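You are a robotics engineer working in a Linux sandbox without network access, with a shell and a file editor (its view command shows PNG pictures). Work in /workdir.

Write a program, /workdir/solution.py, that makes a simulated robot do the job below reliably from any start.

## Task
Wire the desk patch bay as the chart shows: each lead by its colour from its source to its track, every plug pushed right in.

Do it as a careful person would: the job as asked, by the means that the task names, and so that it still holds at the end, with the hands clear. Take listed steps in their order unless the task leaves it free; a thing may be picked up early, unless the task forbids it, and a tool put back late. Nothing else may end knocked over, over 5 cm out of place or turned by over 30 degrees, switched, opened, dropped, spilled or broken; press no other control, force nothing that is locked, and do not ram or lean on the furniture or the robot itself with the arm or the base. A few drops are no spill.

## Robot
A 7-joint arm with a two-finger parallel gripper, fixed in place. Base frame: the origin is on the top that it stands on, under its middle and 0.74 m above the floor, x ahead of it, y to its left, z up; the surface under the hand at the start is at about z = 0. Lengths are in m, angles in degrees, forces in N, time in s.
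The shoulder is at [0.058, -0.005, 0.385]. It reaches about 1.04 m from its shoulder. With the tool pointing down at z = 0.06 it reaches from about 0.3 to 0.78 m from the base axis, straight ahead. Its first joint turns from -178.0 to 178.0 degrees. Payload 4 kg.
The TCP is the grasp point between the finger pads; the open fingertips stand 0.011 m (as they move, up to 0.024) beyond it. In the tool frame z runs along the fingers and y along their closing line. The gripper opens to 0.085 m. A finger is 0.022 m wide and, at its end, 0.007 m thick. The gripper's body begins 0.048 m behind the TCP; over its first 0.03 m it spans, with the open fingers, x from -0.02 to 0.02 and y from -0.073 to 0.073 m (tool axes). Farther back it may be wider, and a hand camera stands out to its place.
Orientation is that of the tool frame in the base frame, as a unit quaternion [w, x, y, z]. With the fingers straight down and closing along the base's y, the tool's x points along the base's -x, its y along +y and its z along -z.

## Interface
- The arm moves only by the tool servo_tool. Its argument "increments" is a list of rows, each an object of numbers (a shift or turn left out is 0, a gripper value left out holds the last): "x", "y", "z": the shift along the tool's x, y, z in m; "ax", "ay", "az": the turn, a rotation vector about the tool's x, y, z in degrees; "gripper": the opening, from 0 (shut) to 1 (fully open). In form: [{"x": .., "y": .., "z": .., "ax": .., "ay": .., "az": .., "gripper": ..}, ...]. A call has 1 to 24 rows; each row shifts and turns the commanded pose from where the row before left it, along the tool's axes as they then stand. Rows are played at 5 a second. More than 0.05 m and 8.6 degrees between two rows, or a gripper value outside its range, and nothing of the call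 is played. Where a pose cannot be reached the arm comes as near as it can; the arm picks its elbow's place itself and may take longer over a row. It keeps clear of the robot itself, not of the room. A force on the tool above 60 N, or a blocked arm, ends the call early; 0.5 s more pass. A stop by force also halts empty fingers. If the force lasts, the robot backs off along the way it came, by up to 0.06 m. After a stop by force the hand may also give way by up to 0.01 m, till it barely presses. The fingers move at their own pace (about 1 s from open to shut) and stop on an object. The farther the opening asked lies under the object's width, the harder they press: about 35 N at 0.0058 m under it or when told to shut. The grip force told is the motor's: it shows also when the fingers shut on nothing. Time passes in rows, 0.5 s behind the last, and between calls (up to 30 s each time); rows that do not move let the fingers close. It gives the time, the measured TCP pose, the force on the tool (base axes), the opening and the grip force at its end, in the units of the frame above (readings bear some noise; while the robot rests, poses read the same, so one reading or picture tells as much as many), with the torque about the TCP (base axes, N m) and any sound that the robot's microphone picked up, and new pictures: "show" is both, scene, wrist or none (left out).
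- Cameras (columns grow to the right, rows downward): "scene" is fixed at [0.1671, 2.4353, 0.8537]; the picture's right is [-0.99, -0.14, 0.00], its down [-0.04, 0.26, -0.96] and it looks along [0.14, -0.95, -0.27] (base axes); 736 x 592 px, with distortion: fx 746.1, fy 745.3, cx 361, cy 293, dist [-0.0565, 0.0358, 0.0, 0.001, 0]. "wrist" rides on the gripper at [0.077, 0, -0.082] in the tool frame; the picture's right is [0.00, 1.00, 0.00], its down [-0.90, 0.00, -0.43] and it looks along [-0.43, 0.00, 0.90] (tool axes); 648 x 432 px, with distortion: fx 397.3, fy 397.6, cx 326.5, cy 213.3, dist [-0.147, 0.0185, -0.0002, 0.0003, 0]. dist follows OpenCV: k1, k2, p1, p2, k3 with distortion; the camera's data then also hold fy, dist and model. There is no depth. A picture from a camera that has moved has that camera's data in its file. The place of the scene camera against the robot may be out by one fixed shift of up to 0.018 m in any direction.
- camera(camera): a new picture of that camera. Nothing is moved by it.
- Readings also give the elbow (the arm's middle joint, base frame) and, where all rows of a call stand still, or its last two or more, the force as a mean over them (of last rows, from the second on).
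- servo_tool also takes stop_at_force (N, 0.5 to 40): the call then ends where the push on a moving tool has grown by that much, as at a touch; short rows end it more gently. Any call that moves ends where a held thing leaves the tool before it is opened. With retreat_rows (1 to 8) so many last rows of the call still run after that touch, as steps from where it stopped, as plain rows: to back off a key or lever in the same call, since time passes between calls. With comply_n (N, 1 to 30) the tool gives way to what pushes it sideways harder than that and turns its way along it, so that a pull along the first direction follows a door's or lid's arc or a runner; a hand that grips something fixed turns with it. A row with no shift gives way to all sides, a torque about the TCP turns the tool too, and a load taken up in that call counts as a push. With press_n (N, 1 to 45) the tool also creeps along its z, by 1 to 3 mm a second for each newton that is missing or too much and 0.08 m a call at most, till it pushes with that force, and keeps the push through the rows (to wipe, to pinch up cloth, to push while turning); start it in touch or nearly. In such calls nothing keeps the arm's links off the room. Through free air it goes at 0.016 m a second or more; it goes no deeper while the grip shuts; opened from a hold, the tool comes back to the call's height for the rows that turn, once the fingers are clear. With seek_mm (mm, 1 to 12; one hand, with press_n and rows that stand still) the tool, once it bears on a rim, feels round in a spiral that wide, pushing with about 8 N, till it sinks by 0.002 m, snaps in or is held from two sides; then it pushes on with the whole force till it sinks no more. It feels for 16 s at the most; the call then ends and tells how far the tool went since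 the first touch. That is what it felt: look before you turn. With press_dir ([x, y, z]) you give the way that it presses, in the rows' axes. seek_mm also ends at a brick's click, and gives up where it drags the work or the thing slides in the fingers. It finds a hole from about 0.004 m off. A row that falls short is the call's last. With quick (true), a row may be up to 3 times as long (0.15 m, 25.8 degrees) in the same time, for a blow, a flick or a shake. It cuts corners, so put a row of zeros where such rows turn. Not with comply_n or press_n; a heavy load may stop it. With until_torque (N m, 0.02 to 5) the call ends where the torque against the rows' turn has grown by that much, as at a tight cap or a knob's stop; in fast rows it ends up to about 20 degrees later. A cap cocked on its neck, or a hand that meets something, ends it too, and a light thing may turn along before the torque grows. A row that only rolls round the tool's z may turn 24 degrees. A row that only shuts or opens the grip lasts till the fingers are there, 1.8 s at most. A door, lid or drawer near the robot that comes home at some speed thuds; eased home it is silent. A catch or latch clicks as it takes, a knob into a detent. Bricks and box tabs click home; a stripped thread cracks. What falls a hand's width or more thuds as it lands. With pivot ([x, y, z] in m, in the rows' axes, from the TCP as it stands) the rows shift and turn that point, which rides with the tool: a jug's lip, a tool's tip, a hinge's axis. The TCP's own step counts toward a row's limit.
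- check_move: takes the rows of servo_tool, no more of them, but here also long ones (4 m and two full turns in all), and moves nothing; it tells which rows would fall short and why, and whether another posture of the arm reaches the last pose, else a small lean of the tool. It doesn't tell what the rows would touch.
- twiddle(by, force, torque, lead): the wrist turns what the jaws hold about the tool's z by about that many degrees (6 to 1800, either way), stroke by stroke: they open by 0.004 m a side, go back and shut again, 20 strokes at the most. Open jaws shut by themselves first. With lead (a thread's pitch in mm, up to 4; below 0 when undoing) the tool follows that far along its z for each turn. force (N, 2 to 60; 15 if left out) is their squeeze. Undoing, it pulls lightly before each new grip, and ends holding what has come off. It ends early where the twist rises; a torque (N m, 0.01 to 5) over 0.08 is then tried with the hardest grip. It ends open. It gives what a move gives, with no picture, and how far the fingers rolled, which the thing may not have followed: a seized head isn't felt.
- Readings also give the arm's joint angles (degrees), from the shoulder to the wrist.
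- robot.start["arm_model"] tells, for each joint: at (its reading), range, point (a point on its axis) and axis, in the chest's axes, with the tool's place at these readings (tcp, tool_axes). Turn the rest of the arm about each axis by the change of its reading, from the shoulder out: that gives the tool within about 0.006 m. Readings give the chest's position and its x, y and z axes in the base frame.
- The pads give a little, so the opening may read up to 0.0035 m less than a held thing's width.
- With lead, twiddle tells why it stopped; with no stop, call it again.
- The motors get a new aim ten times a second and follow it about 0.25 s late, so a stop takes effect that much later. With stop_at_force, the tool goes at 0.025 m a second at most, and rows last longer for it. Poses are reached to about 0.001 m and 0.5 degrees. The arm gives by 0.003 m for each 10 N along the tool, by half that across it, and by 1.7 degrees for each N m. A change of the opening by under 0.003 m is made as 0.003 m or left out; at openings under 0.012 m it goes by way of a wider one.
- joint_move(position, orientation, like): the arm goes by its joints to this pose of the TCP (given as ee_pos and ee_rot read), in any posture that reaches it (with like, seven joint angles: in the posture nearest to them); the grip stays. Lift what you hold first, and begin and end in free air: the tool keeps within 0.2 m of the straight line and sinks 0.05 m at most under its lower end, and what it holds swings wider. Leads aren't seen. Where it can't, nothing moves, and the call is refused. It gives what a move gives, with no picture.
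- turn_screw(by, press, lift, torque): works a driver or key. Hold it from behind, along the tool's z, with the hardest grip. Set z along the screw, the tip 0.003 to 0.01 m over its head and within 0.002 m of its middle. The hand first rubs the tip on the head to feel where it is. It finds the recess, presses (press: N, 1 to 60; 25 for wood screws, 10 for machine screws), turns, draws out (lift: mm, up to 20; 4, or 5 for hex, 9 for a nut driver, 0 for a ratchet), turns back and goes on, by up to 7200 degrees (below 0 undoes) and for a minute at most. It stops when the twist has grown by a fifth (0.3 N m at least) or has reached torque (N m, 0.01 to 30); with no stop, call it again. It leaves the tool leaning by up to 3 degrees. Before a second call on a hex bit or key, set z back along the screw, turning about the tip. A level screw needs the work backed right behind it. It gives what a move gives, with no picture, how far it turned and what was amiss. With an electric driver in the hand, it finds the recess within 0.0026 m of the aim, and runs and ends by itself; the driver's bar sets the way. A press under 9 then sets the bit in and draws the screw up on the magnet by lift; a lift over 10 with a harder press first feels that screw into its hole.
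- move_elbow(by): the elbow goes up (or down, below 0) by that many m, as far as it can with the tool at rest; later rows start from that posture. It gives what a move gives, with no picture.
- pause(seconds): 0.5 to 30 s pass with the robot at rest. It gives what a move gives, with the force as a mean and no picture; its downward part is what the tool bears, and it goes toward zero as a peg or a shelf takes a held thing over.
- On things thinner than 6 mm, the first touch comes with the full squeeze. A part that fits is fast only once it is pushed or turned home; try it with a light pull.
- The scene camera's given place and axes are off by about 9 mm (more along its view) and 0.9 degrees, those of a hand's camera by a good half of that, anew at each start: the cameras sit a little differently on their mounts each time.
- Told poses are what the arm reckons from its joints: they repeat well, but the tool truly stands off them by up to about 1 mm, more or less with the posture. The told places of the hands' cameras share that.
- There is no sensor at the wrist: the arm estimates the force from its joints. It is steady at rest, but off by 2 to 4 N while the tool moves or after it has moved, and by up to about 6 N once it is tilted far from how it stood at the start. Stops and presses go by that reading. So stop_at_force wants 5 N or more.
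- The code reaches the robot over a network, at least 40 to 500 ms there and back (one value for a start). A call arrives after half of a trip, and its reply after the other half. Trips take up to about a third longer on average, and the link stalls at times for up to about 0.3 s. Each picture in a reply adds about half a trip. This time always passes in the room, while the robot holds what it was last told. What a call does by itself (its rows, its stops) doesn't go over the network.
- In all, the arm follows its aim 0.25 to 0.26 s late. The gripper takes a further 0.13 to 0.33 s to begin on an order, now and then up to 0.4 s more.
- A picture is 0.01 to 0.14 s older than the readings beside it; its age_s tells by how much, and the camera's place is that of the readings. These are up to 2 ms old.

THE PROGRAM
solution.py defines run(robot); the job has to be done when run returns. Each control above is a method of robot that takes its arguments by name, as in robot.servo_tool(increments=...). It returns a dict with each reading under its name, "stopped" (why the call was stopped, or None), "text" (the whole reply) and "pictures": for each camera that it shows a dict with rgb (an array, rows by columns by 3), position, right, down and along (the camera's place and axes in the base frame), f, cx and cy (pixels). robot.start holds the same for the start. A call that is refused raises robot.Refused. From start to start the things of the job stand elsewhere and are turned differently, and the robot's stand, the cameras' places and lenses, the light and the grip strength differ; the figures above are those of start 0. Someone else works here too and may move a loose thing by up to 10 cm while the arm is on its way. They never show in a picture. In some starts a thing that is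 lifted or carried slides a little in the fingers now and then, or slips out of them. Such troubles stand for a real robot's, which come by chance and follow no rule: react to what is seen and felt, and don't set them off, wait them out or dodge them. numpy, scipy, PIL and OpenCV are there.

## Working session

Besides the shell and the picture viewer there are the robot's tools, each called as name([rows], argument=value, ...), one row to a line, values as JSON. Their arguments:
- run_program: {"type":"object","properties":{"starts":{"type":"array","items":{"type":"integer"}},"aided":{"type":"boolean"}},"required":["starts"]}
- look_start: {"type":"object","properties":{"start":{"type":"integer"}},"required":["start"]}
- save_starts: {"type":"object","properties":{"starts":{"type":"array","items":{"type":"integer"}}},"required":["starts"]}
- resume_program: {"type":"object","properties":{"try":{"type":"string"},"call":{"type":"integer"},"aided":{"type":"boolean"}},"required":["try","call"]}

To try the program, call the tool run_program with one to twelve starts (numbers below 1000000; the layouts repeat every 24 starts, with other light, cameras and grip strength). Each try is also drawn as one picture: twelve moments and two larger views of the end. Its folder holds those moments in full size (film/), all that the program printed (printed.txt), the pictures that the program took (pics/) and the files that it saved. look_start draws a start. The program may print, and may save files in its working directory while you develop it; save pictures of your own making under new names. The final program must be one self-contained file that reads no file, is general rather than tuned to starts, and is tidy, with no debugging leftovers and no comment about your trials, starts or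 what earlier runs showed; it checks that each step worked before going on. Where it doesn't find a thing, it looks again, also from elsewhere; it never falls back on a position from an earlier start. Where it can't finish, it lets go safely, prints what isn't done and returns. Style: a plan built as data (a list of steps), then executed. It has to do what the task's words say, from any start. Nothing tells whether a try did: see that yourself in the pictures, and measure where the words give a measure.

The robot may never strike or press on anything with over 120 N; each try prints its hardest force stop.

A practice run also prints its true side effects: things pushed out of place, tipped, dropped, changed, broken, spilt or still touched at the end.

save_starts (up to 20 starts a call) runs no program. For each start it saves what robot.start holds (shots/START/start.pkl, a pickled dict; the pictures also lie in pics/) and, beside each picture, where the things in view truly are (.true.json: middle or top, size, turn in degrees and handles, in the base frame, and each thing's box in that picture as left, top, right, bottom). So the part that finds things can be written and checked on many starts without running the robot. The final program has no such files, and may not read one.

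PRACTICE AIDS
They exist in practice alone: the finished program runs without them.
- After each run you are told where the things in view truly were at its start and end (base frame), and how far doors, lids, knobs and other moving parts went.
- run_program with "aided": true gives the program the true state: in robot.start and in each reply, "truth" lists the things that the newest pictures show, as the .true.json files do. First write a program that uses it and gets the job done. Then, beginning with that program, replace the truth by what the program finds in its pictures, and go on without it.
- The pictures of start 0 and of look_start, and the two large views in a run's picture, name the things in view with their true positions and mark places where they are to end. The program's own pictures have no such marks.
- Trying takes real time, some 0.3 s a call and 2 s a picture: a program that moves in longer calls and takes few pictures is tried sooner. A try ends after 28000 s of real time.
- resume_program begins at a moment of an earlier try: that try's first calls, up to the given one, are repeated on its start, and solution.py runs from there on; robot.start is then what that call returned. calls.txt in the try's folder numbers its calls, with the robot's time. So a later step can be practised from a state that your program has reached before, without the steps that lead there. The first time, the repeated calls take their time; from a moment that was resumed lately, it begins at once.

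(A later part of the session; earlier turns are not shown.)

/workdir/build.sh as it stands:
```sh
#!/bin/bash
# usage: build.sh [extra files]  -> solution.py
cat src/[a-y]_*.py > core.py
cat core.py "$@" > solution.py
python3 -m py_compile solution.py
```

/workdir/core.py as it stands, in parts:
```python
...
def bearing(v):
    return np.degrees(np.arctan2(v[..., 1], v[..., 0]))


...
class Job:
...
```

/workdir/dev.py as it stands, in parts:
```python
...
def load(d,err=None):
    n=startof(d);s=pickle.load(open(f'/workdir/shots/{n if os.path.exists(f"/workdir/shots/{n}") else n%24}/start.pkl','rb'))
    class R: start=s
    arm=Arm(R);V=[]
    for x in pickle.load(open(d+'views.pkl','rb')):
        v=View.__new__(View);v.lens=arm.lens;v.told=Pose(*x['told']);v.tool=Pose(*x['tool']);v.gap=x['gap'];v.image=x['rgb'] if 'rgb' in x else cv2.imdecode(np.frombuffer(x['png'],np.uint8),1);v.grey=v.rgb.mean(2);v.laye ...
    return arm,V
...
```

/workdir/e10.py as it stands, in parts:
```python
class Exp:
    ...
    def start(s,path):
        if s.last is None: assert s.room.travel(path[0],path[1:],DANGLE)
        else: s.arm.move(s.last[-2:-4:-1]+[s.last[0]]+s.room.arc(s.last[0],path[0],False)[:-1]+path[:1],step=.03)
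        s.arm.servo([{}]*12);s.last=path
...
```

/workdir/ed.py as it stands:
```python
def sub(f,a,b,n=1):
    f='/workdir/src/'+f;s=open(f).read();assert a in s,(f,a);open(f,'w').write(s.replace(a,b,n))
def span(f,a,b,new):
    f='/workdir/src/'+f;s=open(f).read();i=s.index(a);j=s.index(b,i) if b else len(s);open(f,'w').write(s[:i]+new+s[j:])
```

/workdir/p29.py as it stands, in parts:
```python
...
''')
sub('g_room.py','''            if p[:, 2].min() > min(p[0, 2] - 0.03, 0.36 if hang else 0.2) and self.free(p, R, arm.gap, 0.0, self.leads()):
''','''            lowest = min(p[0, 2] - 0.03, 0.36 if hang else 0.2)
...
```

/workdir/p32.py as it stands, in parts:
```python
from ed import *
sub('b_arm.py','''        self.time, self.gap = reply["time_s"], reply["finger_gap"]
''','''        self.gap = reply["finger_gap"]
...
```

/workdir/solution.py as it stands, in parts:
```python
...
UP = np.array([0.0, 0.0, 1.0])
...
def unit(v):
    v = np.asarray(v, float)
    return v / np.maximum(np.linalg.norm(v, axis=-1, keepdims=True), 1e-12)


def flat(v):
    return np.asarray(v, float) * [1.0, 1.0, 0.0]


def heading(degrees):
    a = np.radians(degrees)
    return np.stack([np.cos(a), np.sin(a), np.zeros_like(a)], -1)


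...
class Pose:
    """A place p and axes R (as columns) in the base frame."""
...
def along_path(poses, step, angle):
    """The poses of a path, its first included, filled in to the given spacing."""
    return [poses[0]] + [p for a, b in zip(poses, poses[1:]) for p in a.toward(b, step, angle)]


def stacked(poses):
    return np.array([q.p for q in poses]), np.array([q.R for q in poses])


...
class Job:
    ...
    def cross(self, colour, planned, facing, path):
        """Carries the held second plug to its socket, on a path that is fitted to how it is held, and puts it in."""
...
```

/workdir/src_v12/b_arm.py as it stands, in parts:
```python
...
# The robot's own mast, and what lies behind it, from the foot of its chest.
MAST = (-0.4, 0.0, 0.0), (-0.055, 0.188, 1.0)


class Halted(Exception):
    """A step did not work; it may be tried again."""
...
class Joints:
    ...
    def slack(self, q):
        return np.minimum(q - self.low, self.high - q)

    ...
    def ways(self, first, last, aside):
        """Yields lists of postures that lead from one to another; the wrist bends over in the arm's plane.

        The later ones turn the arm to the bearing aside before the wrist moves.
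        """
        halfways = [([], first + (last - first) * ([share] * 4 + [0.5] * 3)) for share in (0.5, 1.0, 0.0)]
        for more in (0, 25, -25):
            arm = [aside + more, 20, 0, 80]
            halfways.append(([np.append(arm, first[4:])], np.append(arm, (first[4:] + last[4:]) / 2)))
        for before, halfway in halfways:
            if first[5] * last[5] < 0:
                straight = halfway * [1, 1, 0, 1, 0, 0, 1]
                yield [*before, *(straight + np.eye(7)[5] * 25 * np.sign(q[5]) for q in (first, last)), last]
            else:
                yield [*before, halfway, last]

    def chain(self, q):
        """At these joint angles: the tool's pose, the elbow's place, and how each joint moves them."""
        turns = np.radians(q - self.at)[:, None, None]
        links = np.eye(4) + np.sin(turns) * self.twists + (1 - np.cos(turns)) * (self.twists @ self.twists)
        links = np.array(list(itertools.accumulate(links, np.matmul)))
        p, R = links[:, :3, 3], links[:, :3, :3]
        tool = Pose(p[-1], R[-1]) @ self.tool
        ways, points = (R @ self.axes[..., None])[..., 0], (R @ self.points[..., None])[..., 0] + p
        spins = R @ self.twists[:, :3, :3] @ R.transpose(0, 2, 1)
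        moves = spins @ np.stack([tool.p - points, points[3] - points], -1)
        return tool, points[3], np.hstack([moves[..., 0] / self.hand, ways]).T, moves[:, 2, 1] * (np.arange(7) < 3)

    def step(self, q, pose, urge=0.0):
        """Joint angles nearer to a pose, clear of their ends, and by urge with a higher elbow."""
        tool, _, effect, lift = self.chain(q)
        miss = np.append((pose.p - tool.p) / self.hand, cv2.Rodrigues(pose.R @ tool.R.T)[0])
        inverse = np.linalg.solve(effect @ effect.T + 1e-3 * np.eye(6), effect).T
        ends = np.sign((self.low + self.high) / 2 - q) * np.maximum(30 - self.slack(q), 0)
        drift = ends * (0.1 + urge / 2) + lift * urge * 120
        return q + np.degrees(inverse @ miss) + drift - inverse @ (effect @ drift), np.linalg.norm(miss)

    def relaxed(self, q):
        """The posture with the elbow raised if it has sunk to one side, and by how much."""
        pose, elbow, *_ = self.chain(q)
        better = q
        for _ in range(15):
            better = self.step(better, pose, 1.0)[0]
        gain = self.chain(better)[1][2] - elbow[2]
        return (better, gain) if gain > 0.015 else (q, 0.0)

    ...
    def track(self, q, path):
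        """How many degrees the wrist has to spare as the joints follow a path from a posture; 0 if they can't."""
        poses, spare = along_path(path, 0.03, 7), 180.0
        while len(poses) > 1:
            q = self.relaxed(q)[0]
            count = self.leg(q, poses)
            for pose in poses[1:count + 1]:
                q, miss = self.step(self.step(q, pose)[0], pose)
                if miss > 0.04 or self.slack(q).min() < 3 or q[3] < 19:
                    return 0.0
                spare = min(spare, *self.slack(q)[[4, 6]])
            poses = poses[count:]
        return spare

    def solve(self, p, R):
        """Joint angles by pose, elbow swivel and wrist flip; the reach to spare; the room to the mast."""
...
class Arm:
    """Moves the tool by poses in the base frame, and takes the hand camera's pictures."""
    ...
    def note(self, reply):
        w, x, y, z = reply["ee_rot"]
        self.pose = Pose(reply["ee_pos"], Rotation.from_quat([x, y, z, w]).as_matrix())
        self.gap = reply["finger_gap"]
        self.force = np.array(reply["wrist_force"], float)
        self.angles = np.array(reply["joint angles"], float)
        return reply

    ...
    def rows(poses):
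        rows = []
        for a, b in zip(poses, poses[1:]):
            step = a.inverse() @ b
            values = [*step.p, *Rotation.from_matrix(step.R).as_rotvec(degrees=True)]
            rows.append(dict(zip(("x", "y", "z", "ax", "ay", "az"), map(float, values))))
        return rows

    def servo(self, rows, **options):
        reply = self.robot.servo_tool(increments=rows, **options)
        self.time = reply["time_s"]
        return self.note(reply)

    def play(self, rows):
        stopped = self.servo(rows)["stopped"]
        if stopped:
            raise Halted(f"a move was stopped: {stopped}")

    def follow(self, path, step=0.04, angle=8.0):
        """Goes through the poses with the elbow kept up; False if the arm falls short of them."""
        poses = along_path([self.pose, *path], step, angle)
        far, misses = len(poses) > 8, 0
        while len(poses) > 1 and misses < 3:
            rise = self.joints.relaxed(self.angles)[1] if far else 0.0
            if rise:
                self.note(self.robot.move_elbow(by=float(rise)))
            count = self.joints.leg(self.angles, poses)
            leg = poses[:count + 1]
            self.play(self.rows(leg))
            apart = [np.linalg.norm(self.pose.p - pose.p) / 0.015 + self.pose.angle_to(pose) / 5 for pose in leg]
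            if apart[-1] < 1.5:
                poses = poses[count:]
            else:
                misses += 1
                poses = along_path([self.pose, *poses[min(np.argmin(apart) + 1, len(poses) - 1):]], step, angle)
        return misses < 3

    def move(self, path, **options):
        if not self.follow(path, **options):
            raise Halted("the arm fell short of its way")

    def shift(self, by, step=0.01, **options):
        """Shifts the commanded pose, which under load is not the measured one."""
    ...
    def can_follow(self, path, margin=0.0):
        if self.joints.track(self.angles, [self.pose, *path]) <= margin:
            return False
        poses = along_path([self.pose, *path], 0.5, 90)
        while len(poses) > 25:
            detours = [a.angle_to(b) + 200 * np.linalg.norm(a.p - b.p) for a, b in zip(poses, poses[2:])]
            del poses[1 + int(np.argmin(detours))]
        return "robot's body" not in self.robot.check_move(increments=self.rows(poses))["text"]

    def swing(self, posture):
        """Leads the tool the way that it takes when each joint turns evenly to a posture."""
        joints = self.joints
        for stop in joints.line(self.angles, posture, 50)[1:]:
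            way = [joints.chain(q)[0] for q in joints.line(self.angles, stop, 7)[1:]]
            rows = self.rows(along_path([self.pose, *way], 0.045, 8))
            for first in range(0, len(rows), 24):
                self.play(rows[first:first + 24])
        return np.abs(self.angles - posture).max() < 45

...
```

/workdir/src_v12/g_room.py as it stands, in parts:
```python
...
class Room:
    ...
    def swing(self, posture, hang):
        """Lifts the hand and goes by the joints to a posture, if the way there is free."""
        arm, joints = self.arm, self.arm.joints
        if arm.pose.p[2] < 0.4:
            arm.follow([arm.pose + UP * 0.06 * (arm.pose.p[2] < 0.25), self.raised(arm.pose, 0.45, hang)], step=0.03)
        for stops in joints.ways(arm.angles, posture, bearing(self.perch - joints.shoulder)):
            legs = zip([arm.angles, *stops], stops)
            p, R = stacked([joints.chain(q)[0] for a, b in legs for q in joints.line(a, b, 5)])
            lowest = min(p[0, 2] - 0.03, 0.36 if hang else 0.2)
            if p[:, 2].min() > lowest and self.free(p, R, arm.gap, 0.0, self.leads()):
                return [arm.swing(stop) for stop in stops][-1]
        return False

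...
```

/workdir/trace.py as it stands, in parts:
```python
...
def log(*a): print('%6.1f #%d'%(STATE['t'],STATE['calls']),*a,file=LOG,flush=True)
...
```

```bash
cd /workdir; cat runs/056_start63/printed.txt | cut -c1-215
```

```text
start [-0.134  0.452  0.355] [ 97.  30. -27.  80.  14.  74.  56.] el [0.042 0.206 0.751] sw 16 room 0.004  t0.0
check every row is in reach
first (model sw 14) [-0.134  0.453  0.355] [ 97.  30. -27.  80.  14.  74.  56.] el [0.042 0.206 0.751] sw 16 room 0.004 stopped in row 2: the arm was blocked (arm near the robot's body); the t2.8
  short 0.032 
jm 20 like [ 92.  31. -36.  80.  18.  75.  52.] [-0.134  0.453  0.355] [ 92.  31. -35.  79.  18.  75.  52.] el [0.057 0.216 0.746] sw 21 room 0.021  t4.2
jm refused -20 it found no way there; nothing moved
check every row is in reach
in (model sw 17) [0.023 0.453 0.41 ] [ 72.  24. -35.  80.  13.  80.  68.] el [0.118 0.156 0.771] sw 18 room 0.061  t6.5
in (model sw 16) [0.177 0.443 0.451] [ 56.  23. -31.  73.  12.  87.  80.] el [0.156 0.129 0.774] sw 16 room 0.116  t8.8
in (model sw 13) [0.323 0.375 0.45 ] [ 39.  22. -24.  73.   9.  87.  82.] el [0.184 0.093 0.776] sw 13 room 0.144  t10.5
in (model sw 12) [0.356 0.352 0.45 ] [ 35.  22. -23.  72.   8.  87.  83.] el [0.191 0.085 0.776] sw 12 room 0.151  t11.6
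jm 0 like [50. 20. -0. 73. -0. 87. 90.] [0.356 0.352 0.45 ] [50. 20.  1. 73. -0. 87. 90.] el [0.158 0.11  0.779] sw 1 room 0.118  t14.4
check every row is in reach
out0 (model sw 5) [0.217 0.432 0.45 ] [64. 21. -8. 73.  3. 86. 87.] el [0.129 0.131 0.779] sw 5 room 0.089  t16.4
out0 (model sw 9) [0.059 0.46  0.451] [ 75.  22. -24.  72.   9.  87.  83.] el [0.106 0.15  0.775] sw 13 room 0.063  t18.4
out0 (model sw 16) [-0.098  0.432  0.451] [ 80.  28. -50.  72.  21.  89.  72.] el [0.1   0.186 0.76 ] sw 28 room 0.025  t20.1
out0 (model sw 29) [-0.134  0.417  0.45 ] [ 84.  28. -54.  72.  23.  90.  71.] el [0.088 0.194 0.757] sw 30 room 0.010  t21.1
check every row is in reach
back (model sw 24) [0.148 0.451 0.449] [ 52.  26. -44.  72.  18.  89.  75.] el [0.177 0.139 0.764] sw 24 room 0.135  t23.9
back (model sw 20) [0.33  0.371 0.451] [ 31.  24. -37.  73.  14.  88.  78.] el [0.207 0.081 0.771] sw 19 room 0.167  t26.5
jm -20 like [ 80.  24.  41.  74. -15.  88. 104.] [0.33  0.371 0.451] [ 77.  22.  37.  74. -13.  88. 102.] el [0.101 0.154 0.774] sw -16 room 0.061  t31.4
check every row is in reach
out-20 (model sw -13) [0.233 0.425 0.45 ] [ 87.  21.  29.  74. -10.  87.  99.] el [0.075 0.154 0.776] sw -12 room 0.035 stopped in row 4: the arm was blocked (arm near the robot's body); the t33.6
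  short 0.018 
check every row is in reach
back (model sw -15) [0.344 0.361 0.449] [ 74.  22.  35.  74. -13.  88. 102.] el [0.11  0.153 0.774] sw -15 room 0.070  t35.7
jm 20 like [ 26.  24. -41.  73.  15.  88.  77.] [0.343 0.361 0.449] [ 28.  25. -39.  72.  15.  88.  77.] el [0.216 0.074 0.768] sw 21 room 0.176  t40.0
check every row is in reach
out20 (model sw 24) [0.217 0.432 0.45 ] [ 43.  26. -45.  72.  18.  88.  75.] el [0.196 0.117 0.765] sw 24 room 0.157  t42.0
out20 (model sw 28) [0.06 0.46 0.45] [ 61.  28. -50.  72.  21.  90.  72.] el [0.159 0.163 0.76 ] sw 28 room 0.100  t43.8
out20 (model sw 31) [-0.097  0.431  0.451] [ 79.  29. -54.  72.  23.  90.  71.] el [0.107 0.192 0.756] sw 31 room 0.031  t45.5
out20 (model sw 32) [-0.135  0.418  0.451] [ 83.  29. -55.  72.  24.  91.  70.] el [0.091 0.199 0.754] sw 32 room 0.015  t46.5
check every row is in reach
back (model sw 25) [0.147 0.452 0.449] [ 50.  27. -48.  72.  19.  89.  74.] el [0.185 0.139 0.762] sw 27 room 0.139  t50.0
back (model sw 22) [0.331 0.371 0.449] [ 29.  25. -41.  72.  16.  88.  76.] el [0.216 0.079 0.767] sw 22 room 0.177  t52.0
jm 0 like [54. 20.  0. 73. -0. 86. 90.] [0.331 0.371 0.449] [54. 21.  1. 73. -0. 87. 90.] el [0.151 0.117 0.779] sw 1 room 0.111  t55.6
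check every row is in reach
to (model sw 2) [0.29  0.398 0.449] [59. 20. -2. 73.  1. 86. 89.] el [0.14  0.122 0.779] sw 3 room 0.101  t57.0
jm 20 like [ 35.  24. -41.  74.  16.  88.  76.] [0.289 0.398 0.449] [ 36.  25. -39.  72.  16.  88.  77.] el [0.204 0.097 0.768] sw 21 room 0.164  t59.8
check every row is in reach
to (model sw 27) [0.061 0.46  0.449] [ 61.  27. -48.  73.  20.  88.  73.] el [0.155 0.158 0.763] sw 26 room 0.097  t62.9
elbow 0.10 [0.061 0.46  0.45 ] [ 76.  22. -22.  73.   8.  87.  83.] el [0.104 0.148 0.776] sw 12 room 0.062  t64.8
elbow -0.03 [0.061 0.461 0.449] [ 56.  31. -60.  72.  26.  91.  68.] el [0.184 0.17  0.749] sw 35 room 0.118  t67.2
elbow -0.03 [0.062 0.46  0.45 ] [ 52.  39. -78.  72.  38.  97.  58.] el [0.228 0.196 0.717] sw 51 room 0.155  t68.8
check every row is in reach
back (model sw 47) [0.29  0.399 0.451] [ 22.  38. -76.  72.  37.  96.  60.] el [0.297 0.086 0.722] sw 49 room 0.259  t71.5
jm 0 like [60. 20.  0. 73. -0. 86. 90.] [0.29  0.398 0.45 ] [59. 20. -0. 73.  0. 86. 90.] el [0.139 0.123 0.779] sw 2 room 0.099  t76.6
check every row is in reach
to (model sw 2) [0.29  0.398 0.45 ] [59. 20. -0. 73.  0. 86. 90.] el [0.139 0.123 0.779] sw 2 room 0.099  t77.9
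jm 20 like [ 35.  24. -41.  73.  15.  88.  77.] [0.291 0.398 0.45 ] [ 36.  25. -39.  72.  16.  89.  77.] el [0.206 0.098 0.767] sw 21 room 0.167  t80.6
check every row is in reach
to (model sw 28) [-0.02   0.452  0.449] [ 70.  27. -50.  73.  21.  89.  72.] el [0.13  0.175 0.761] sw 28 room 0.061  t83.5
elbow 0.10 [-0.021  0.453  0.449] [ 73.  26. -45.  73.  18.  88.  74.] el [0.119 0.169 0.766] sw 24 room 0.052  t84.8
elbow -0.03 [-0.02   0.453  0.449] [ 65.  33. -66.  72.  30.  92.  64.] el [0.164 0.197 0.742] sw 40 room 0.088  t86.6
elbow -0.03 [-0.02   0.453  0.449] [ 62.  39. -80.  72.  39.  97.  57.] el [0.193 0.225 0.714] sw 53 room 0.117  t88.1
check every row is in reach
back (model sw 48) [0.29  0.399 0.45 ] [ 22.  39. -78.  71.  38.  97.  59.] el [0.305 0.088 0.716] sw 52 room 0.268  t91.0
jm 0 like [60. 21. -0. 73. -0. 87. 90.] [0.29 0.4  0.45] [60. 21.  0. 73. -0. 87. 90.] el [0.139 0.126 0.778] sw 2 room 0.099  t95.5
check every row is in reach
to (model sw 1) [0.239 0.311 0.3  ] [ 58.  14.  -2. 111.   1.  54.  89.] el [0.119 0.085 0.793] sw 2 room 0.080  t97.5
jm 20 like [ 19.  21. -54. 111.  20.  58.  68.] [0.239 0.311 0.3  ] [ 20.  22. -53. 110.  21.  58.  67.] el [0.209 0.046 0.776] sw 21 room 0.169  t100.9
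check every row is in reach
to (model sw 26) [0.059 0.359 0.3  ] [ 46.  25. -60. 110.  26.  59.  63.] el [0.189 0.119 0.767] sw 26 room 0.123  t103.3
elbow 0.10 [0.06  0.359 0.3  ] [ 85.  14.  -6. 111.   2.  54.  89.] el [0.075 0.103 0.792] sw 3 room 0.034  t106.1
elbow -0.03 [0.06  0.359 0.3  ] [ 46.  25. -60. 110.  25.  59.  64.] el [0.188 0.119 0.768] sw 26 room 0.123  t108.9
elbow -0.03 [0.06  0.359 0.3  ] [ 39.  34. -76. 110.  37.  65.  51.] el [0.246 0.138 0.736] sw 40 room 0.148  t110.5
check every row is in reach
back (model sw 37) [0.24  0.311 0.301] [ 10.  32. -72. 110.  34.  64.  54.] el [0.277 0.03  0.744] sw 37 room 0.237  t113.1
jm 0 like [ 60.  14.  -0. 111.   0.  54.  90.] [0.239 0.311 0.3  ] [ 59.  14.  -1. 111.   1.  54.  90.] el [0.118 0.087 0.792] sw 1 room 0.078  t117.2
check every row is in reach
to (model sw 2) [0.336 0.476 0.201] [59. 44. -1. 81.  0. 55. 90.] el [0.213 0.248 0.688] sw 2 room 0.214  t120.0
jm 20 like [ 45.  46. -27.  81.  23.  58.  73.] [0.336 0.476 0.202] [ 45.  47. -28.  80.  24.  58.  73.] el [0.282 0.211 0.673] sw 22 room 0.283  t122.4
check every row is in reach
to (model sw 26) [0.061 0.551 0.199] [ 72.  49. -34.  80.  29.  60.  69.] el [0.164 0.298 0.663] sw 27 room 0.190  t126.6
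to (model sw 28) [-0.037  0.542  0.201] [ 81.  49. -36.  80.  31.  61.  67.] el [0.115 0.312 0.661] sw 28 room 0.156  t128.2
elbow 0.10 [-0.036  0.542  0.201] [96. 44. -6. 80.  6. 56. 86.] el [0.033 0.291 0.687] sw 6 room 0.076  t130.2
elbow -0.03 [-0.036  0.541  0.2  ] [ 82.  49. -35.  80.  30.  60.  68.] el [0.112 0.311 0.664] sw 27 room 0.153  t132.2
elbow -0.03 [-0.036  0.541  0.2  ] [ 75.  55. -51.  80.  44.  66.  59.] el [0.158 0.326 0.632] sw 41 room 0.199  t133.8
check every row is in reach
back (model sw 38) [0.224 0.525 0.2  ] [ 49.  53. -46.  80.  40.  64.  62.] el [0.285 0.246 0.641] sw 38 room 0.290  t138.0
back (model sw 36) [0.335 0.477 0.2  ] [ 37.  52. -45.  80.  39.  64.  62.] el [0.329 0.192 0.645] sw 36 room 0.329  t139.8
```

```bash
cd /workdir && cat > p39.py <<'E'
from ed import *
f='b_arm.py'
sub(f,'''MAST = (-0.4, 0.0, 0.0), (-0.055, 0.188, 1.0)
''','''MAST = (-0.4, 0.0, 0.0), (-0.055, 0.188, 1.0)
# The first joint's angle up to which an upright elbow is well clear of the mast.
CLEAR_OF_MAST = 60.0
''')
sub(f,'''                straight = halfway * [1, 1, 0, 1, 0, 0, 1]
''','''                straight = np.append(min(halfway[0], CLEAR_OF_MAST), halfway[1:] * [1, 0, 1, 0, 0, 1])
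''')
sub(f,'''            arm = [aside + more, 20, 0, 80]
''','''            arm = [min(aside, CLEAR_OF_MAST) + more, 20, 0, 80]
''')
sub(f,'''np.hstack([moves[..., 0] / self.hand, ways]).T, moves[:, 2, 1] * (np.arange(7) < 3)
''','''np.hstack([moves[..., 0] / self.hand, ways]).T, moves[..., 1].T * (np.arange(7) < 3)
''')
span(f,'''    def step(self, q, pose, urge=0.0):''','''    def relaxed(self, q):''','''    def step(self, q, pose, urge=0.0, way=UP):
        """Joint angles nearer to a pose, clear of their ends, and by urge with the elbow farther this way."""
        tool, _, effect, on_elbow = self.chain(q)
        miss = np.append((pose.p - tool.p) / self.hand, cv2.Rodrigues(pose.R @ tool.R.T)[0])
        inverse = np.linalg.solve(effect @ effect.T + 1e-3 * np.eye(6), effect).T
        ends = np.sign((self.low + self.high) / 2 - q) * np.maximum(30 - self.slack(q), 0)
        drift = ends * (0.1 + urge / 2) + way @ on_elbow * urge * 120
        return q + np.degrees(inverse @ miss) + drift - inverse @ (effect @ drift), np.linalg.norm(miss)

    def swivel(self, q):
        """How far the elbow is swung out of the upright plane to the right, and the way in which that grows."""
        tool, elbow, *_ = self.chain(q)
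        line, upper = unit(tool.p - self.hand * tool.R[:, 2] - self.shoulder), elbow - self.shoulder
        right = unit(np.cross(line, UP))
        return np.degrees(np.arctan2(upper @ right, upper @ np.cross(right, line))), unit(np.cross(line, upper))

    def dodge(self, q, poses, more=0.0):
        """Postures that swing the elbow clear of the mast for these poses; None if they don't come near it."""
        angles, _, room = self.solve(*stacked(poses[::3] + poses[-1:]))
        room = room[angles[:, len(self.SWIVELS) // 2, 0, 0] > 15].min(0, initial=1.0)
        now, way = self.swivel(q)
        if np.interp(min(now, 0.0) - 5, self.SWIVELS, room) > 0.05:
            return None
        wanted = more + next((swivel for swivel in (10, 20) if np.interp(swivel, self.SWIVELS, room) > 0.065), 30)
        pose, postures = self.chain(q)[0], []
        if pose.p[2] > 0.05 and not -7 < now - wanted < 22:
            while abs(now - wanted) > 3 and len(postures) < 18:
                q = self.step(self.step(q, pose, 0.25, way * np.sign(wanted - now))[0], pose)[0]
                if self.slack(q).min() < 8:
                    break
                now, way = self.swivel(q)
                postures.append(q)
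        return postures[::-5][::-1]

''')
sub(f,'''            q = self.relaxed(q)[0]
            count''','''            dodge = self.dodge(q, poses)
            q = self.relaxed(q)[0] if dodge is None else [q, *dodge][-1]
            count''')
span(f,'''    def play(self, rows):''','''            apart = [''','''    def play(self, rows):
        """Plays rows; False if the arm gets too near to the robot's own body to go on."""
        stopped = self.servo(rows)["stopped"]
        if stopped and "robot's body" not in stopped:
            raise Halted(f"a move was stopped: {stopped}")
        return not stopped

    def dodge(self, poses, more=0.0):
        """Swings the elbow clear of the mast with the tool at rest; False if these poses don't come near it."""
        postures = self.joints.dodge(self.angles, poses, more)
        position, (x, y, z, w) = self.pose.p.tolist(), Rotation.from_matrix(self.pose.R).as_quat().tolist()
        with contextlib.suppress(self.robot.Refused):
            for q in postures or ():
                self.note(self.robot.joint_move(position=position, orientation=[w, x, y, z], like=q.tolist()))
        return postures is not None

    def follow(self, path, step=0.04, angle=8.0):
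        """Goes through the poses with the elbow kept up and off the mast; False if the arm falls short of them."""
        poses = along_path([self.pose, *path], step, angle)
        far, free, misses = len(poses) > 8, True, 0
        while len(poses) > 1 and misses < 3:
            if (far or not free) and not self.dodge(poses, 8.0 * (not free)):
                rise = self.joints.relaxed(self.angles)[1]
                if rise:
                    self.note(self.robot.move_elbow(by=float(rise)))
            count = self.joints.leg(self.angles, poses)
            leg = poses[:count + 1]
            free = self.play(self.rows(leg))
''')
sub(f,'''            if apart[-1] < 1.5:''','''            if free and apart[-1] < 1.5:''')
sub(f,'''            return False
        poses = along_path([self.pose, *path], 0.5, 90)
''','''            return False
        self.dodge(along_path([self.pose, *path], 0.04, 8))
        poses = along_path([self.pose, *path], 0.5, 90)
''')
span(f,'''            rows = self.rows(along_path([self.pose, *way], 0.045, 8))''','''        return np.abs(self.angles - posture)''','''            poses = along_path([self.pose, *way], 0.045, 8)
            self.dodge(poses)
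            if not all(self.play(self.rows(poses[first:first + 25])) for first in range(0, len(poses) - 1, 24)):
                return False
''')
sub('g_room.py','''return [arm.swing(stop) for stop in stops][-1]''','''return [arm.swing(stop) for stop in stops][-1]''')
E
cat ed.py; python3 p39.py && ./build.sh && awk 'length>120' solution.py; grep -n "chain(" src/*.py | cut -c1-150; cat > t80.py <<'E'
from dev import *
class R: start=pickle.load(open('/workdir/shots/63/start.pkl','rb'))
arm=Arm(R);J=arm.joints
for tag,q,p,Rm,st in pickle.load(open('runs/056_start63/d.pkl','rb'))[:16]:
    foot=flat(J.shoulder);pose=J.chain(q)[0]
    path=along_path([pose,Pose(foot+heading(100.)*.46+UP*.45,pose.R)],.04,8)
    t=time.time();d=J.dodge(q,path);t=time.time()-t
    dev=[]
    for a,b in zip([q,*(d or [])],d or []):
        m=J.chain((a+b)/2)[0];dev.append((round(1000*np.linalg.norm(m.p-pose.p),1),round(1000*np.linalg.norm(J.chain(b)[0].p-pose.p),1)))
    print(tag[:12],'sw %.0f'%J.swivel(q)[0],None if d is None else [round(J.swivel(x)[0]) for x in d],dev,'%.1fms'%(t*1000))
E
python3 t80.py
```

```text
def sub(f,a,b,n=1):
    f='/workdir/src/'+f;s=open(f).read();assert a in s,(f,a);open(f,'w').write(s.replace(a,b,n))
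def span(f,a,b,new):
    f='/workdir/src/'+f;s=open(f).read();i=s.index(a);j=s.index(b,i) if b else len(s);open(f,'w').write(s[:i]+new+s[j:])
src/b_arm.py:86:    def chain(self, q):
src/b_arm.py:100:        tool, _, effect, on_elbow = self.chain(q)
src/b_arm.py:109:        tool, elbow, *_ = self.chain(q)
src/b_arm.py:122:        pose, postures = self.chain(q)[0], []
src/b_arm.py:134:        pose, elbow, *_ = self.chain(q)
src/b_arm.py:138:        gain = self.chain(better)[1][2] - elbow[2]
src/b_arm.py:240:            straight = unit(straight + self.chain(q * (np.arange(7) < 5))[0].R[:, 2])
src/b_arm.py:334:            way = [joints.chain(q)[0] for q in joints.line(self.angles, stop, 7)[1:]]
src/g_room.py:209:            p, R = stacked([joints.chain(q)[0] for a, b in legs for q in joints.line(a, b, 5)])
src/i_job.py:385:        for path in itertools.chain([path], others) if final is not None else ():
start sw 16 [20, 28] [(np.float64(0.4), np.float64(0.0)), (np.float64(1.2), np.float64(0.0))] 3.1ms
first (model sw 16 [20, 28] [(np.float64(0.3), np.float64(0.0)), (np.float64(1.2), np.float64(0.0))] 2.8ms
jm 20 like [ sw 21 [27] [(np.float64(0.8), np.float64(0.0))] 1.6ms
in (model sw sw 18 [20, 27] [(np.float64(0.1), np.float64(0.0)), (np.float64(1.0), np.float64(0.0))] 2.3ms
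in (model sw sw 16 [21, 28] [(np.float64(0.4), np.float64(0.0)), (np.float64(0.9), np.float64(0.0))] 2.8ms
in (model sw sw 13 [15, 21, 28] [(np.float64(0.1), np.float64(0.0)), (np.float64(0.6), np.float64(0.0)), (np.float64(0.9), np.float64(0.0))] 3.6ms
in (model sw sw 12 [15, 21, 28] [(np.float64(0.2), np.float64(0.0)), (np.float64(0.6), np.float64(0.0)), (np.float64(0.9), np.float64(0.0))] 3.9ms
jm 0 like [5 sw 1 [4, 8, 12, 17] [(np.float64(0.1), np.float64(0.0)), (np.float64(0.3), np.float64(0.0)), (np.float64(0.4), np.float64(0.0)), (np.float64(0.5), np.float64(0.0))] 5.0ms
out0 (model  sw 5 [8, 12, 18, 24] [(np.float64(0.1), np.float64(0.0)), (np.float64(0.4), np.float64(0.0)), (np.float64(0.5), np.float64(0.0)), (np.float64(0.7), np.float64(0.0))] 5.1ms
out0 (model  sw 13 [15, 20, 27] [(np.float64(0.1), np.float64(0.0)), (np.float64(0.6), np.float64(0.0)), (np.float64(0.8), np.float64(0.0))] 3.5ms
out0 (model  sw 28 [] [] 0.5ms
out0 (model  sw 30 [] [] 0.5ms
back (model  sw 24 [] [] 0.5ms
back (model  sw 19 [21, 28] [(np.float64(0.0), np.float64(0.0)), (np.float64(0.9), np.float64(0.0))] 2.0ms
jm -20 like  sw -16 [-13, -8, -4, 0] [(np.float64(0.2), np.float64(0.0)), (np.float64(0.4), np.float64(0.0)), (np.float64(0.3), np.float64(0.0)), (np.float64(0.3), np.float64(0.0))] 5.0ms
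out-20 (mode sw -12 [-9, -5, -1, 3] [(np.float64(0.1), np.float64(0.0)), (np.float64(0.3), np.float64(0.0)), (np.float64(0.3), np.float64(0.0)), (np.float64(0.3), np.float64(0.0))] 5.1ms
```

```bash
cd /workdir && cat > p40.py <<'E'
from ed import *
f='b_arm.py'
sub(f,"self.step(q, pose, 0.25, way","self.step(q, pose, 0.8, way")
sub(f,"postures[::-5][::-1]","postures[::-4][::-1]")
sub(f,"position, (x, y, z, w) = self.pose.p.tolist(), Rotation.from_matrix(self.pose.R).as_quat().tolist()","position, (x, y, z, w) = poses[0].p.tolist(), Rotation.from_matrix(poses[0].R).as_quat().tolist()")
E
python3 p40.py && ./build.sh && python3 t80.py | sed 's/np.float64//g'; cat t78.py | head -30; python3 - <<'E'
from dev import *
L=pickle.load(open('/workdir/lay24.pkl','rb'))
for s in range(24):
    b=Pose(*L[s][0]);print(s,np.round(b.p,2),round(bearing(b.R[:,0])))
E
```

```text
start sw 16 [31] [((4.2), (0.0))] 1.6ms
first (model sw 16 [31] [((4.2), (0.0))] 1.3ms
jm 20 like [ sw 21 [32] [((2.1), (0.0))] 1.0ms
in (model sw sw 18 [31] [((3.6), (0.0))] 1.2ms
in (model sw sw 16 [29] [((2.7), (0.0))] 1.4ms
in (model sw sw 13 [29] [((4.4), (0.0))] 1.5ms
in (model sw sw 12 [27] [((4.2), (0.0))] 1.5ms
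jm 0 like [5 sw 1 [12, 27] [((2.3), (0.0)), ((4.2), (0.0))] 2.4ms
out0 (model  sw 5 [14, 30] [((1.4), (0.0)), ((4.7), (0.0))] 2.2ms
out0 (model  sw 13 [28] [((4.4), (0.0))] 1.4ms
out0 (model  sw 28 [] [] 0.5ms
out0 (model  sw 30 [] [] 0.5ms
back (model  sw 24 [] [] 0.4ms
back (model  sw 19 [28] [((1.3), (0.0))] 1.0ms
jm -20 like  sw -16 [-7, 3, 14, 31] [((1.6), (0.0)), ((2.0), (0.0)), ((2.4), (0.0)), ((4.9), (0.0))] 4.0ms
out-20 (mode sw -12 [-9, 2, 12, 27] [((0.2), (0.0)), ((2.1), (0.0)), ((2.3), (0.0)), ((4.2), (0.0))] 3.6ms
from dev import *
import sys
for L in map(int,sys.argv[1:]):
    arm,room,sight,pl,E=layout(L)
    print('layout',L,'bay',pl.bay.p,bearing(pl.bay.R[:,0]),'side',pl.side,'shoulder in bay',pl.bay.into(arm.joints.shoulder))
    for e in E:
        t=time.time();pl.known.clear()
        o=[]
        for s in e:
            for a in (30,40,55):
                en=pl.entries(s,held_at(a));ok=[k for k,v in en.items() if v<30]
                o.append('%s a%d: %d best %d/%.1f'%(name(pl,s),a,len(ok),min(en,key=en.get),min(en.values())))
        rc=pl.rest_costs(e)
        f=pl.to_first(e,CURL[e[0][0]],40)
        print(' | '.join(o),'\n   rests',{k:round(float(v),1) for k,v in rc.items()},'first',[round(float(x[0]),1) for x in f],flush=True)
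        for s in e: room.pegs[s]=pl.mouth(s)+PEG
0 [ 0.48 -0.21  0.05] 180
1 [ 0.59 -0.15  0.05] -45
2 [ 0.52 -0.08  0.05] -44
3 [ 0.52 -0.08  0.05] -45
4 [0.52 0.08 0.05] -135
5 [0.56 0.12 0.05] -135
6 [ 0.53 -0.16  0.04] -180
7 [0.49 0.19 0.05] -135
8 [0.49 0.05 0.05] -135
9 [ 0.52 -0.08  0.05] -45
10 [0.47 0.26 0.05] 0
11 [0.31 0.18 0.04] -90
12 [0.31 0.38 0.05] -90
13 [0.31 0.38 0.04] -90
14 [0.56 0.12 0.05] -135
15 [0.31 0.43 0.05] -90
16 [0.56 0.12 0.05] -135
17 [0.49 0.05 0.04] -136
18 [ 0.52 -0.08  0.05] -44
19 [0.31 0.38 0.05] -89
20 [ 0.52 -0.08  0.05] -45Traceback (most recent call last):
  File "<stdin>", line 4, in <module>
TypeError: 'NoneType' object is not subscriptable
```

```bash
cd /workdir; for d in runs/053_* runs/052_* runs/050_*; do echo $d $(ls -lt --time-style=+%H:%M $d/pics | sed -n '2p;$p' | awk '{print $6}') $(ls $d/pics/*.png | wc -l) $(tail -1 $d/calls.txt); done; cat runs/050_start60/printed.txt | cut -c1-170
```

```text
runs/053_start61 00:00 00:00 242 1492 2816.7 s servo_tool
runs/053_start62 00:00 00:00 249 1361 2737.7 s servo_tool
runs/053_start63 00:00 00:00 406 2232 5042.7 s servo_tool
runs/053_start64 00:00 00:00 230 1252 2720.9 s servo_tool
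runs/053_start65 00:00 00:00 265 1350 3138.2 s servo_tool
runs/053_start66 00:00 00:00 263 1354 2505.3 s servo_tool
runs/052_start11 00:00 00:00 54 251 465.5 s servo_tool
runs/052_start50 00:00 00:00 50 240 521.5 s servo_tool
runs/052_start55 00:00 00:00 95 388 652.4 s servo_tool
runs/050_start54 00:00 00:00 238 1261 2316.4 s servo_tool
runs/050_start55 00:00 00:00 501 2495 5500.2 s servo_tool
runs/050_start56 00:00 00:00 267 1449 2791.5 s servo_tool
runs/050_start57 00:00 00:00 257 1332 2426.9 s servo_tool
runs/050_start58 00:00 00:00 222 1177 2130.7 s servo_tool
runs/050_start60 00:00 00:00 564 3138 6247.9 s servo_tool
Setback: put in the second red plug: the socket is empty
Setback: put in the second red plug: there is no way to the red lead's second socket
Setback: put in the first blue plug: there is no way to the blue lead's first socket
Setback: put in the second blue plug: the socket is empty
Setback: put in the second blue plug: the fingers shut to 15.1 mm
Setback: put in the second blue plug: the fingers shut to 15.1 mm
Setback: put in the second blue plug: there is no way to the blue lead's second socket
Setback: put in the second blue plug: the second blue plug can't be gripped
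Setback: put in the second blue plug: the fingers shut to 3.6 mm
Setback: put in the second orange plug: a move was stopped: stopped in row 1: the force on the tool passed its limit at 63 N (the readings are from after the stop); the c
Setback: put in the second orange plug: there is no way back to the orange plug's rest
Setback: put in the second orange plug: the fingers shut to 0.0 mm
Setback: put in the second orange plug: the orange lead is not where it was
Setback: put in the second orange plug: the orange lead is not where it was
Setback: put in the second orange plug: a move was stopped: stopped in row 5: the force on the tool passed its limit at 69 N (the readings are from after the stop); the c
Setback: put in the second white plug: the fingers shut to 0.0 mm
Setback: put in the second blue plug: the fingers came down on something
Setback: put in the second blue plug: the fingers shut to 0.0 mm
Setback: put in the second orange plug: the orange lead is not where it was
Setback: put in the second orange plug: the orange lead is not where it was
Setback: put in the second orange plug: the second orange plug can't be gripped
Setback: put in the second orange plug: the second orange plug can't be gripped
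Setback: put in the second orange plug: the second orange plug can't be gripped
Setback: put in the second orange plug: the second orange plug can't be gripped
Setback: put in the second orange plug: the second orange plug can't be gripped
Setback: put in the second orange plug: the second orange plug can't be gripped
Not done: put in the second orange plug: the second orange plug can't be gripped
```

```bash
cd /workdir && cat > e33.py <<'E'
_order=Job.order
Job.order=lambda s:_order(s)[3:5]
_dodge=Arm.dodge
def dodge(s,poses,*a):
    b=s.joints.swivel(s.angles)[0];r=_dodge(s,poses,*a);c=s.joints.swivel(s.angles)[0]
    if abs(b-c)>1: log('dodged %.0f -> %.0f'%(b,c),np.round(s.pose.p-poses[0].p,3),s.pose.p)
    return r
Arm.dodge=dodge
_play=Arm.play
def play(s,rows):
    r=_play(s,rows)
    if not r: log('body',s.angles,'sw %.0f'%s.joints.swivel(s.angles)[0],s.joints.chain(s.angles)[1])
    return r
Arm.play=play
PATIENCE=950
E
./build.sh trace.py e33.py
```

```text
(no output)
```

run_program(starts=[61,63,60], aided=true)

```text
start 61: the program ran to its end; ended at 1043 s after 609 calls; force stops 0; side effects: none; picture: runs/057_start61/film.png
truly, at the start (base frame, m): red patch lead middle [0.454, 0.717, 0.004]; red plug middle [0.336, 0.714, 0.007], turned -80.0 degrees; red plug middle [0.345, 0.678, 0.006], turned -81.0 degrees; yellow patch lead middle [0.28, 0.19, 0.006]; yellow plug middle [0.178, 0.249, 0.006], turned -94.0 degrees; yellow plug middle [0.174, 0.204, 0.006], turned -94.0 degrees; green patch lead middle [0.417, 0.759, 0.005]; green plug middle [0.318, 0.822, 0.006], turned -113.0 degrees; green plug middle [0.305, 0.79, 0.007], turned -116.0 degrees; blue patch lead middle [0.286, 0.028, 0.003]; blue plug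 middle [0.174, -0.009, 0.006], turned -61.0 degrees; blue plug middle [0.195, -0.048, 0.006], turned -61.0 degrees; white patch lead middle [0.333, 0.144, 0.003]; white plug middle [0.221, 0.105, 0.006], turned -59.0 degrees; white plug middle [0.244, 0.066, 0.006], turned -59.0 degrees; orange patch lead middle [0.297, 0.586, 0.003]
truly, at the end (base frame, m): red patch lead middle [0.461, 0.644, 0.005]; red plug middle [0.35, 0.673, 0.007], turned 69.0 degrees; red plug middle [0.35, 0.643, 0.009], turned 98.0 degrees; yellow patch lead middle [0.28, 0.19, 0.006]; yellow plug middle [0.174, 0.24, 0.007], turned -89.0 degrees; yellow plug middle [0.174, 0.203, 0.007], turned -94.0 degrees; green patch lead middle [0.275, 0.376, 0.149]; green plug middle [0.278, 0.308, 0.052], turned 31.0 degrees; green plug middle [0.342, 0.404, 0.052], turned 134.0 degrees; blue patch lead middle [0.286, 0.028, 0.003]; blue plug middle [0.174, -0.009, 0.006], turned -61.0 degrees; blue plug middle [0.195, -0.048, 0.006], turned -61.0 degrees; white patch lead middle [0.333, 0.144, 0.003]; white plug middle [0.221, 0.105, 0.007], turned -59.0 degrees; white plug middle [0.244, 0.066, 0.006], turned -59.0 degrees; orange patch lead middle [0.261, 0.274, 0.125]
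Setback: put in the second orange plug: the plug can't be made out between the fingers
Setback: put in the second orange plug: the fingers shut to 19.2 mm
Not done: put in the second orange plug: the fingers shut to 19.2 mm

start 63: the program ran to its end; ended at 785 s after 432 calls; force stops 0; side effects: none; picture: runs/057_start63/film.png
truly, at the start (base frame, m): red patch lead middle [0.404, 0.722, 0.003]; red plug middle [0.294, 0.765, 0.006], turned -100.0 degrees; red plug middle [0.286, 0.721, 0.006], turned -100.0 degrees; yellow patch lead middle [0.301, 0.242, 0.004]; yellow plug middle [0.182, 0.231, 0.006], turned -62.0 degrees; green patch lead middle [0.331, 0.803, 0.003]; green plug middle [0.223, 0.851, 0.006], turned -103.0 degrees; green plug middle [0.214, 0.807, 0.006], turned -103.0 degrees; blue patch lead middle [0.294, 0.016, 0.003]; white patch lead middle [0.412, 0.164, 0.003]; white plug middle [0.308, 0.108, 0.006], turned -72.0 degrees; orange patch lead middle [0.274, 0.626, 0.003]; orange plug middle [0.184, 0.666, 0.006], turned -127.0 degrees; orange plug middle [0.157, 0.63, 0.006], turned -127.0 degrees
truly, at the end (base frame, m): red patch lead middle [0.404, 0.722, 0.003]; red plug middle [0.294, 0.765, 0.007], turned -101.0 degrees; red plug middle [0.286, 0.72, 0.007], turned -101.0 degrees; yellow patch lead middle [0.301, 0.242, 0.004]; yellow plug middle [0.182, 0.231, 0.006], turned -62.0 degrees; yellow plug middle [0.204, 0.191, 0.006], turned -62.0 degrees; green patch lead middle [0.278, 0.423, 0.153]; green plug middle [0.278, 0.358, 0.052], turned 56.0 degrees; green plug middle [0.342, 0.454, 0.052], turned 131.0 degrees; blue patch lead middle [0.294, 0.016, 0.003]; blue plug middle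 [0.176, 0.019, 0.006], turned -80.0 degrees; blue plug middle [0.183, -0.025, 0.006], turned -81.0 degrees; white patch lead middle [0.412, 0.164, 0.003]; white plug middle [0.294, 0.151, 0.006], turned -72.0 degrees; white plug middle [0.308, 0.108, 0.006], turned -72.0 degrees; orange patch lead middle [0.262, 0.342, 0.128]

start 60: the program ran to its end; ended at 749 s after 462 calls; force stops 0; side effects: none; picture: runs/057_start60/film.png
truly, at the start (base frame, m): red patch lead middle [0.221, 0.698, 0.003]; red plug middle [0.106, 0.669, 0.006], turned -65.0 degrees; red plug middle [0.125, 0.628, 0.006], turned -65.0 degrees; yellow patch lead middle [0.308, 0.127, 0.005]; yellow plug middle [0.225, 0.209, 0.006], turned -125.0 degrees; yellow plug middle [0.203, 0.18, 0.007], turned -125.0 degrees; green patch lead middle [0.407, 0.769, 0.003]; green plug middle [0.29, 0.787, 0.006], turned -87.0 degrees; green plug middle [0.292, 0.741, 0.007], turned -87.0 degrees; blue patch lead middle [0.324, -0.09, 0.003]; blue plug middle [0.233, -0.014, 0.006], turned -119.0 degrees; blue plug middle [0.211, -0.054, 0.006], turned -119.0 degrees; white patch lead middle [0.269, 0.078, 0.003]; white plug middle [0.149, 0.086, 0.006], turned -84.0 degrees; white plug middle [0.159, 0.041, 0.006], turned -84.0 degrees; orange patch lead middle [0.219, 0.54, 0.003]
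truly, at the end (base frame, m): red patch lead middle [0.221, 0.696, 0.003]; red plug middle [0.106, 0.669, 0.007], turned -65.0 degrees; red plug middle [0.125, 0.628, 0.007], turned -65.0 degrees; yellow patch lead middle [0.308, 0.127, 0.005]; yellow plug middle [0.225, 0.209, 0.006], turned -125.0 degrees; yellow plug middle [0.203, 0.18, 0.007], turned -125.0 degrees; green patch lead middle [0.278, 0.374, 0.153]; green plug middle [0.278, 0.308, 0.052], turned 45.0 degrees; green plug middle [0.342, 0.404, 0.052], turned 134.0 degrees; blue patch lead middle [0.324, -0.09, 0.003]; blue plug middle [0.233, -0.014, 0.006], turned -119.0 degrees; blue plug middle [0.211, -0.054, 0.006], turned -119.0 degrees; white patch lead middle [0.269, 0.078, 0.003]; white plug middle [0.149, 0.086, 0.006], turned -84.0 degrees; white plug middle [0.159, 0.041, 0.006], turned -84.0 degrees; orange patch lead middle [0.26, 0.29, 0.121]
```

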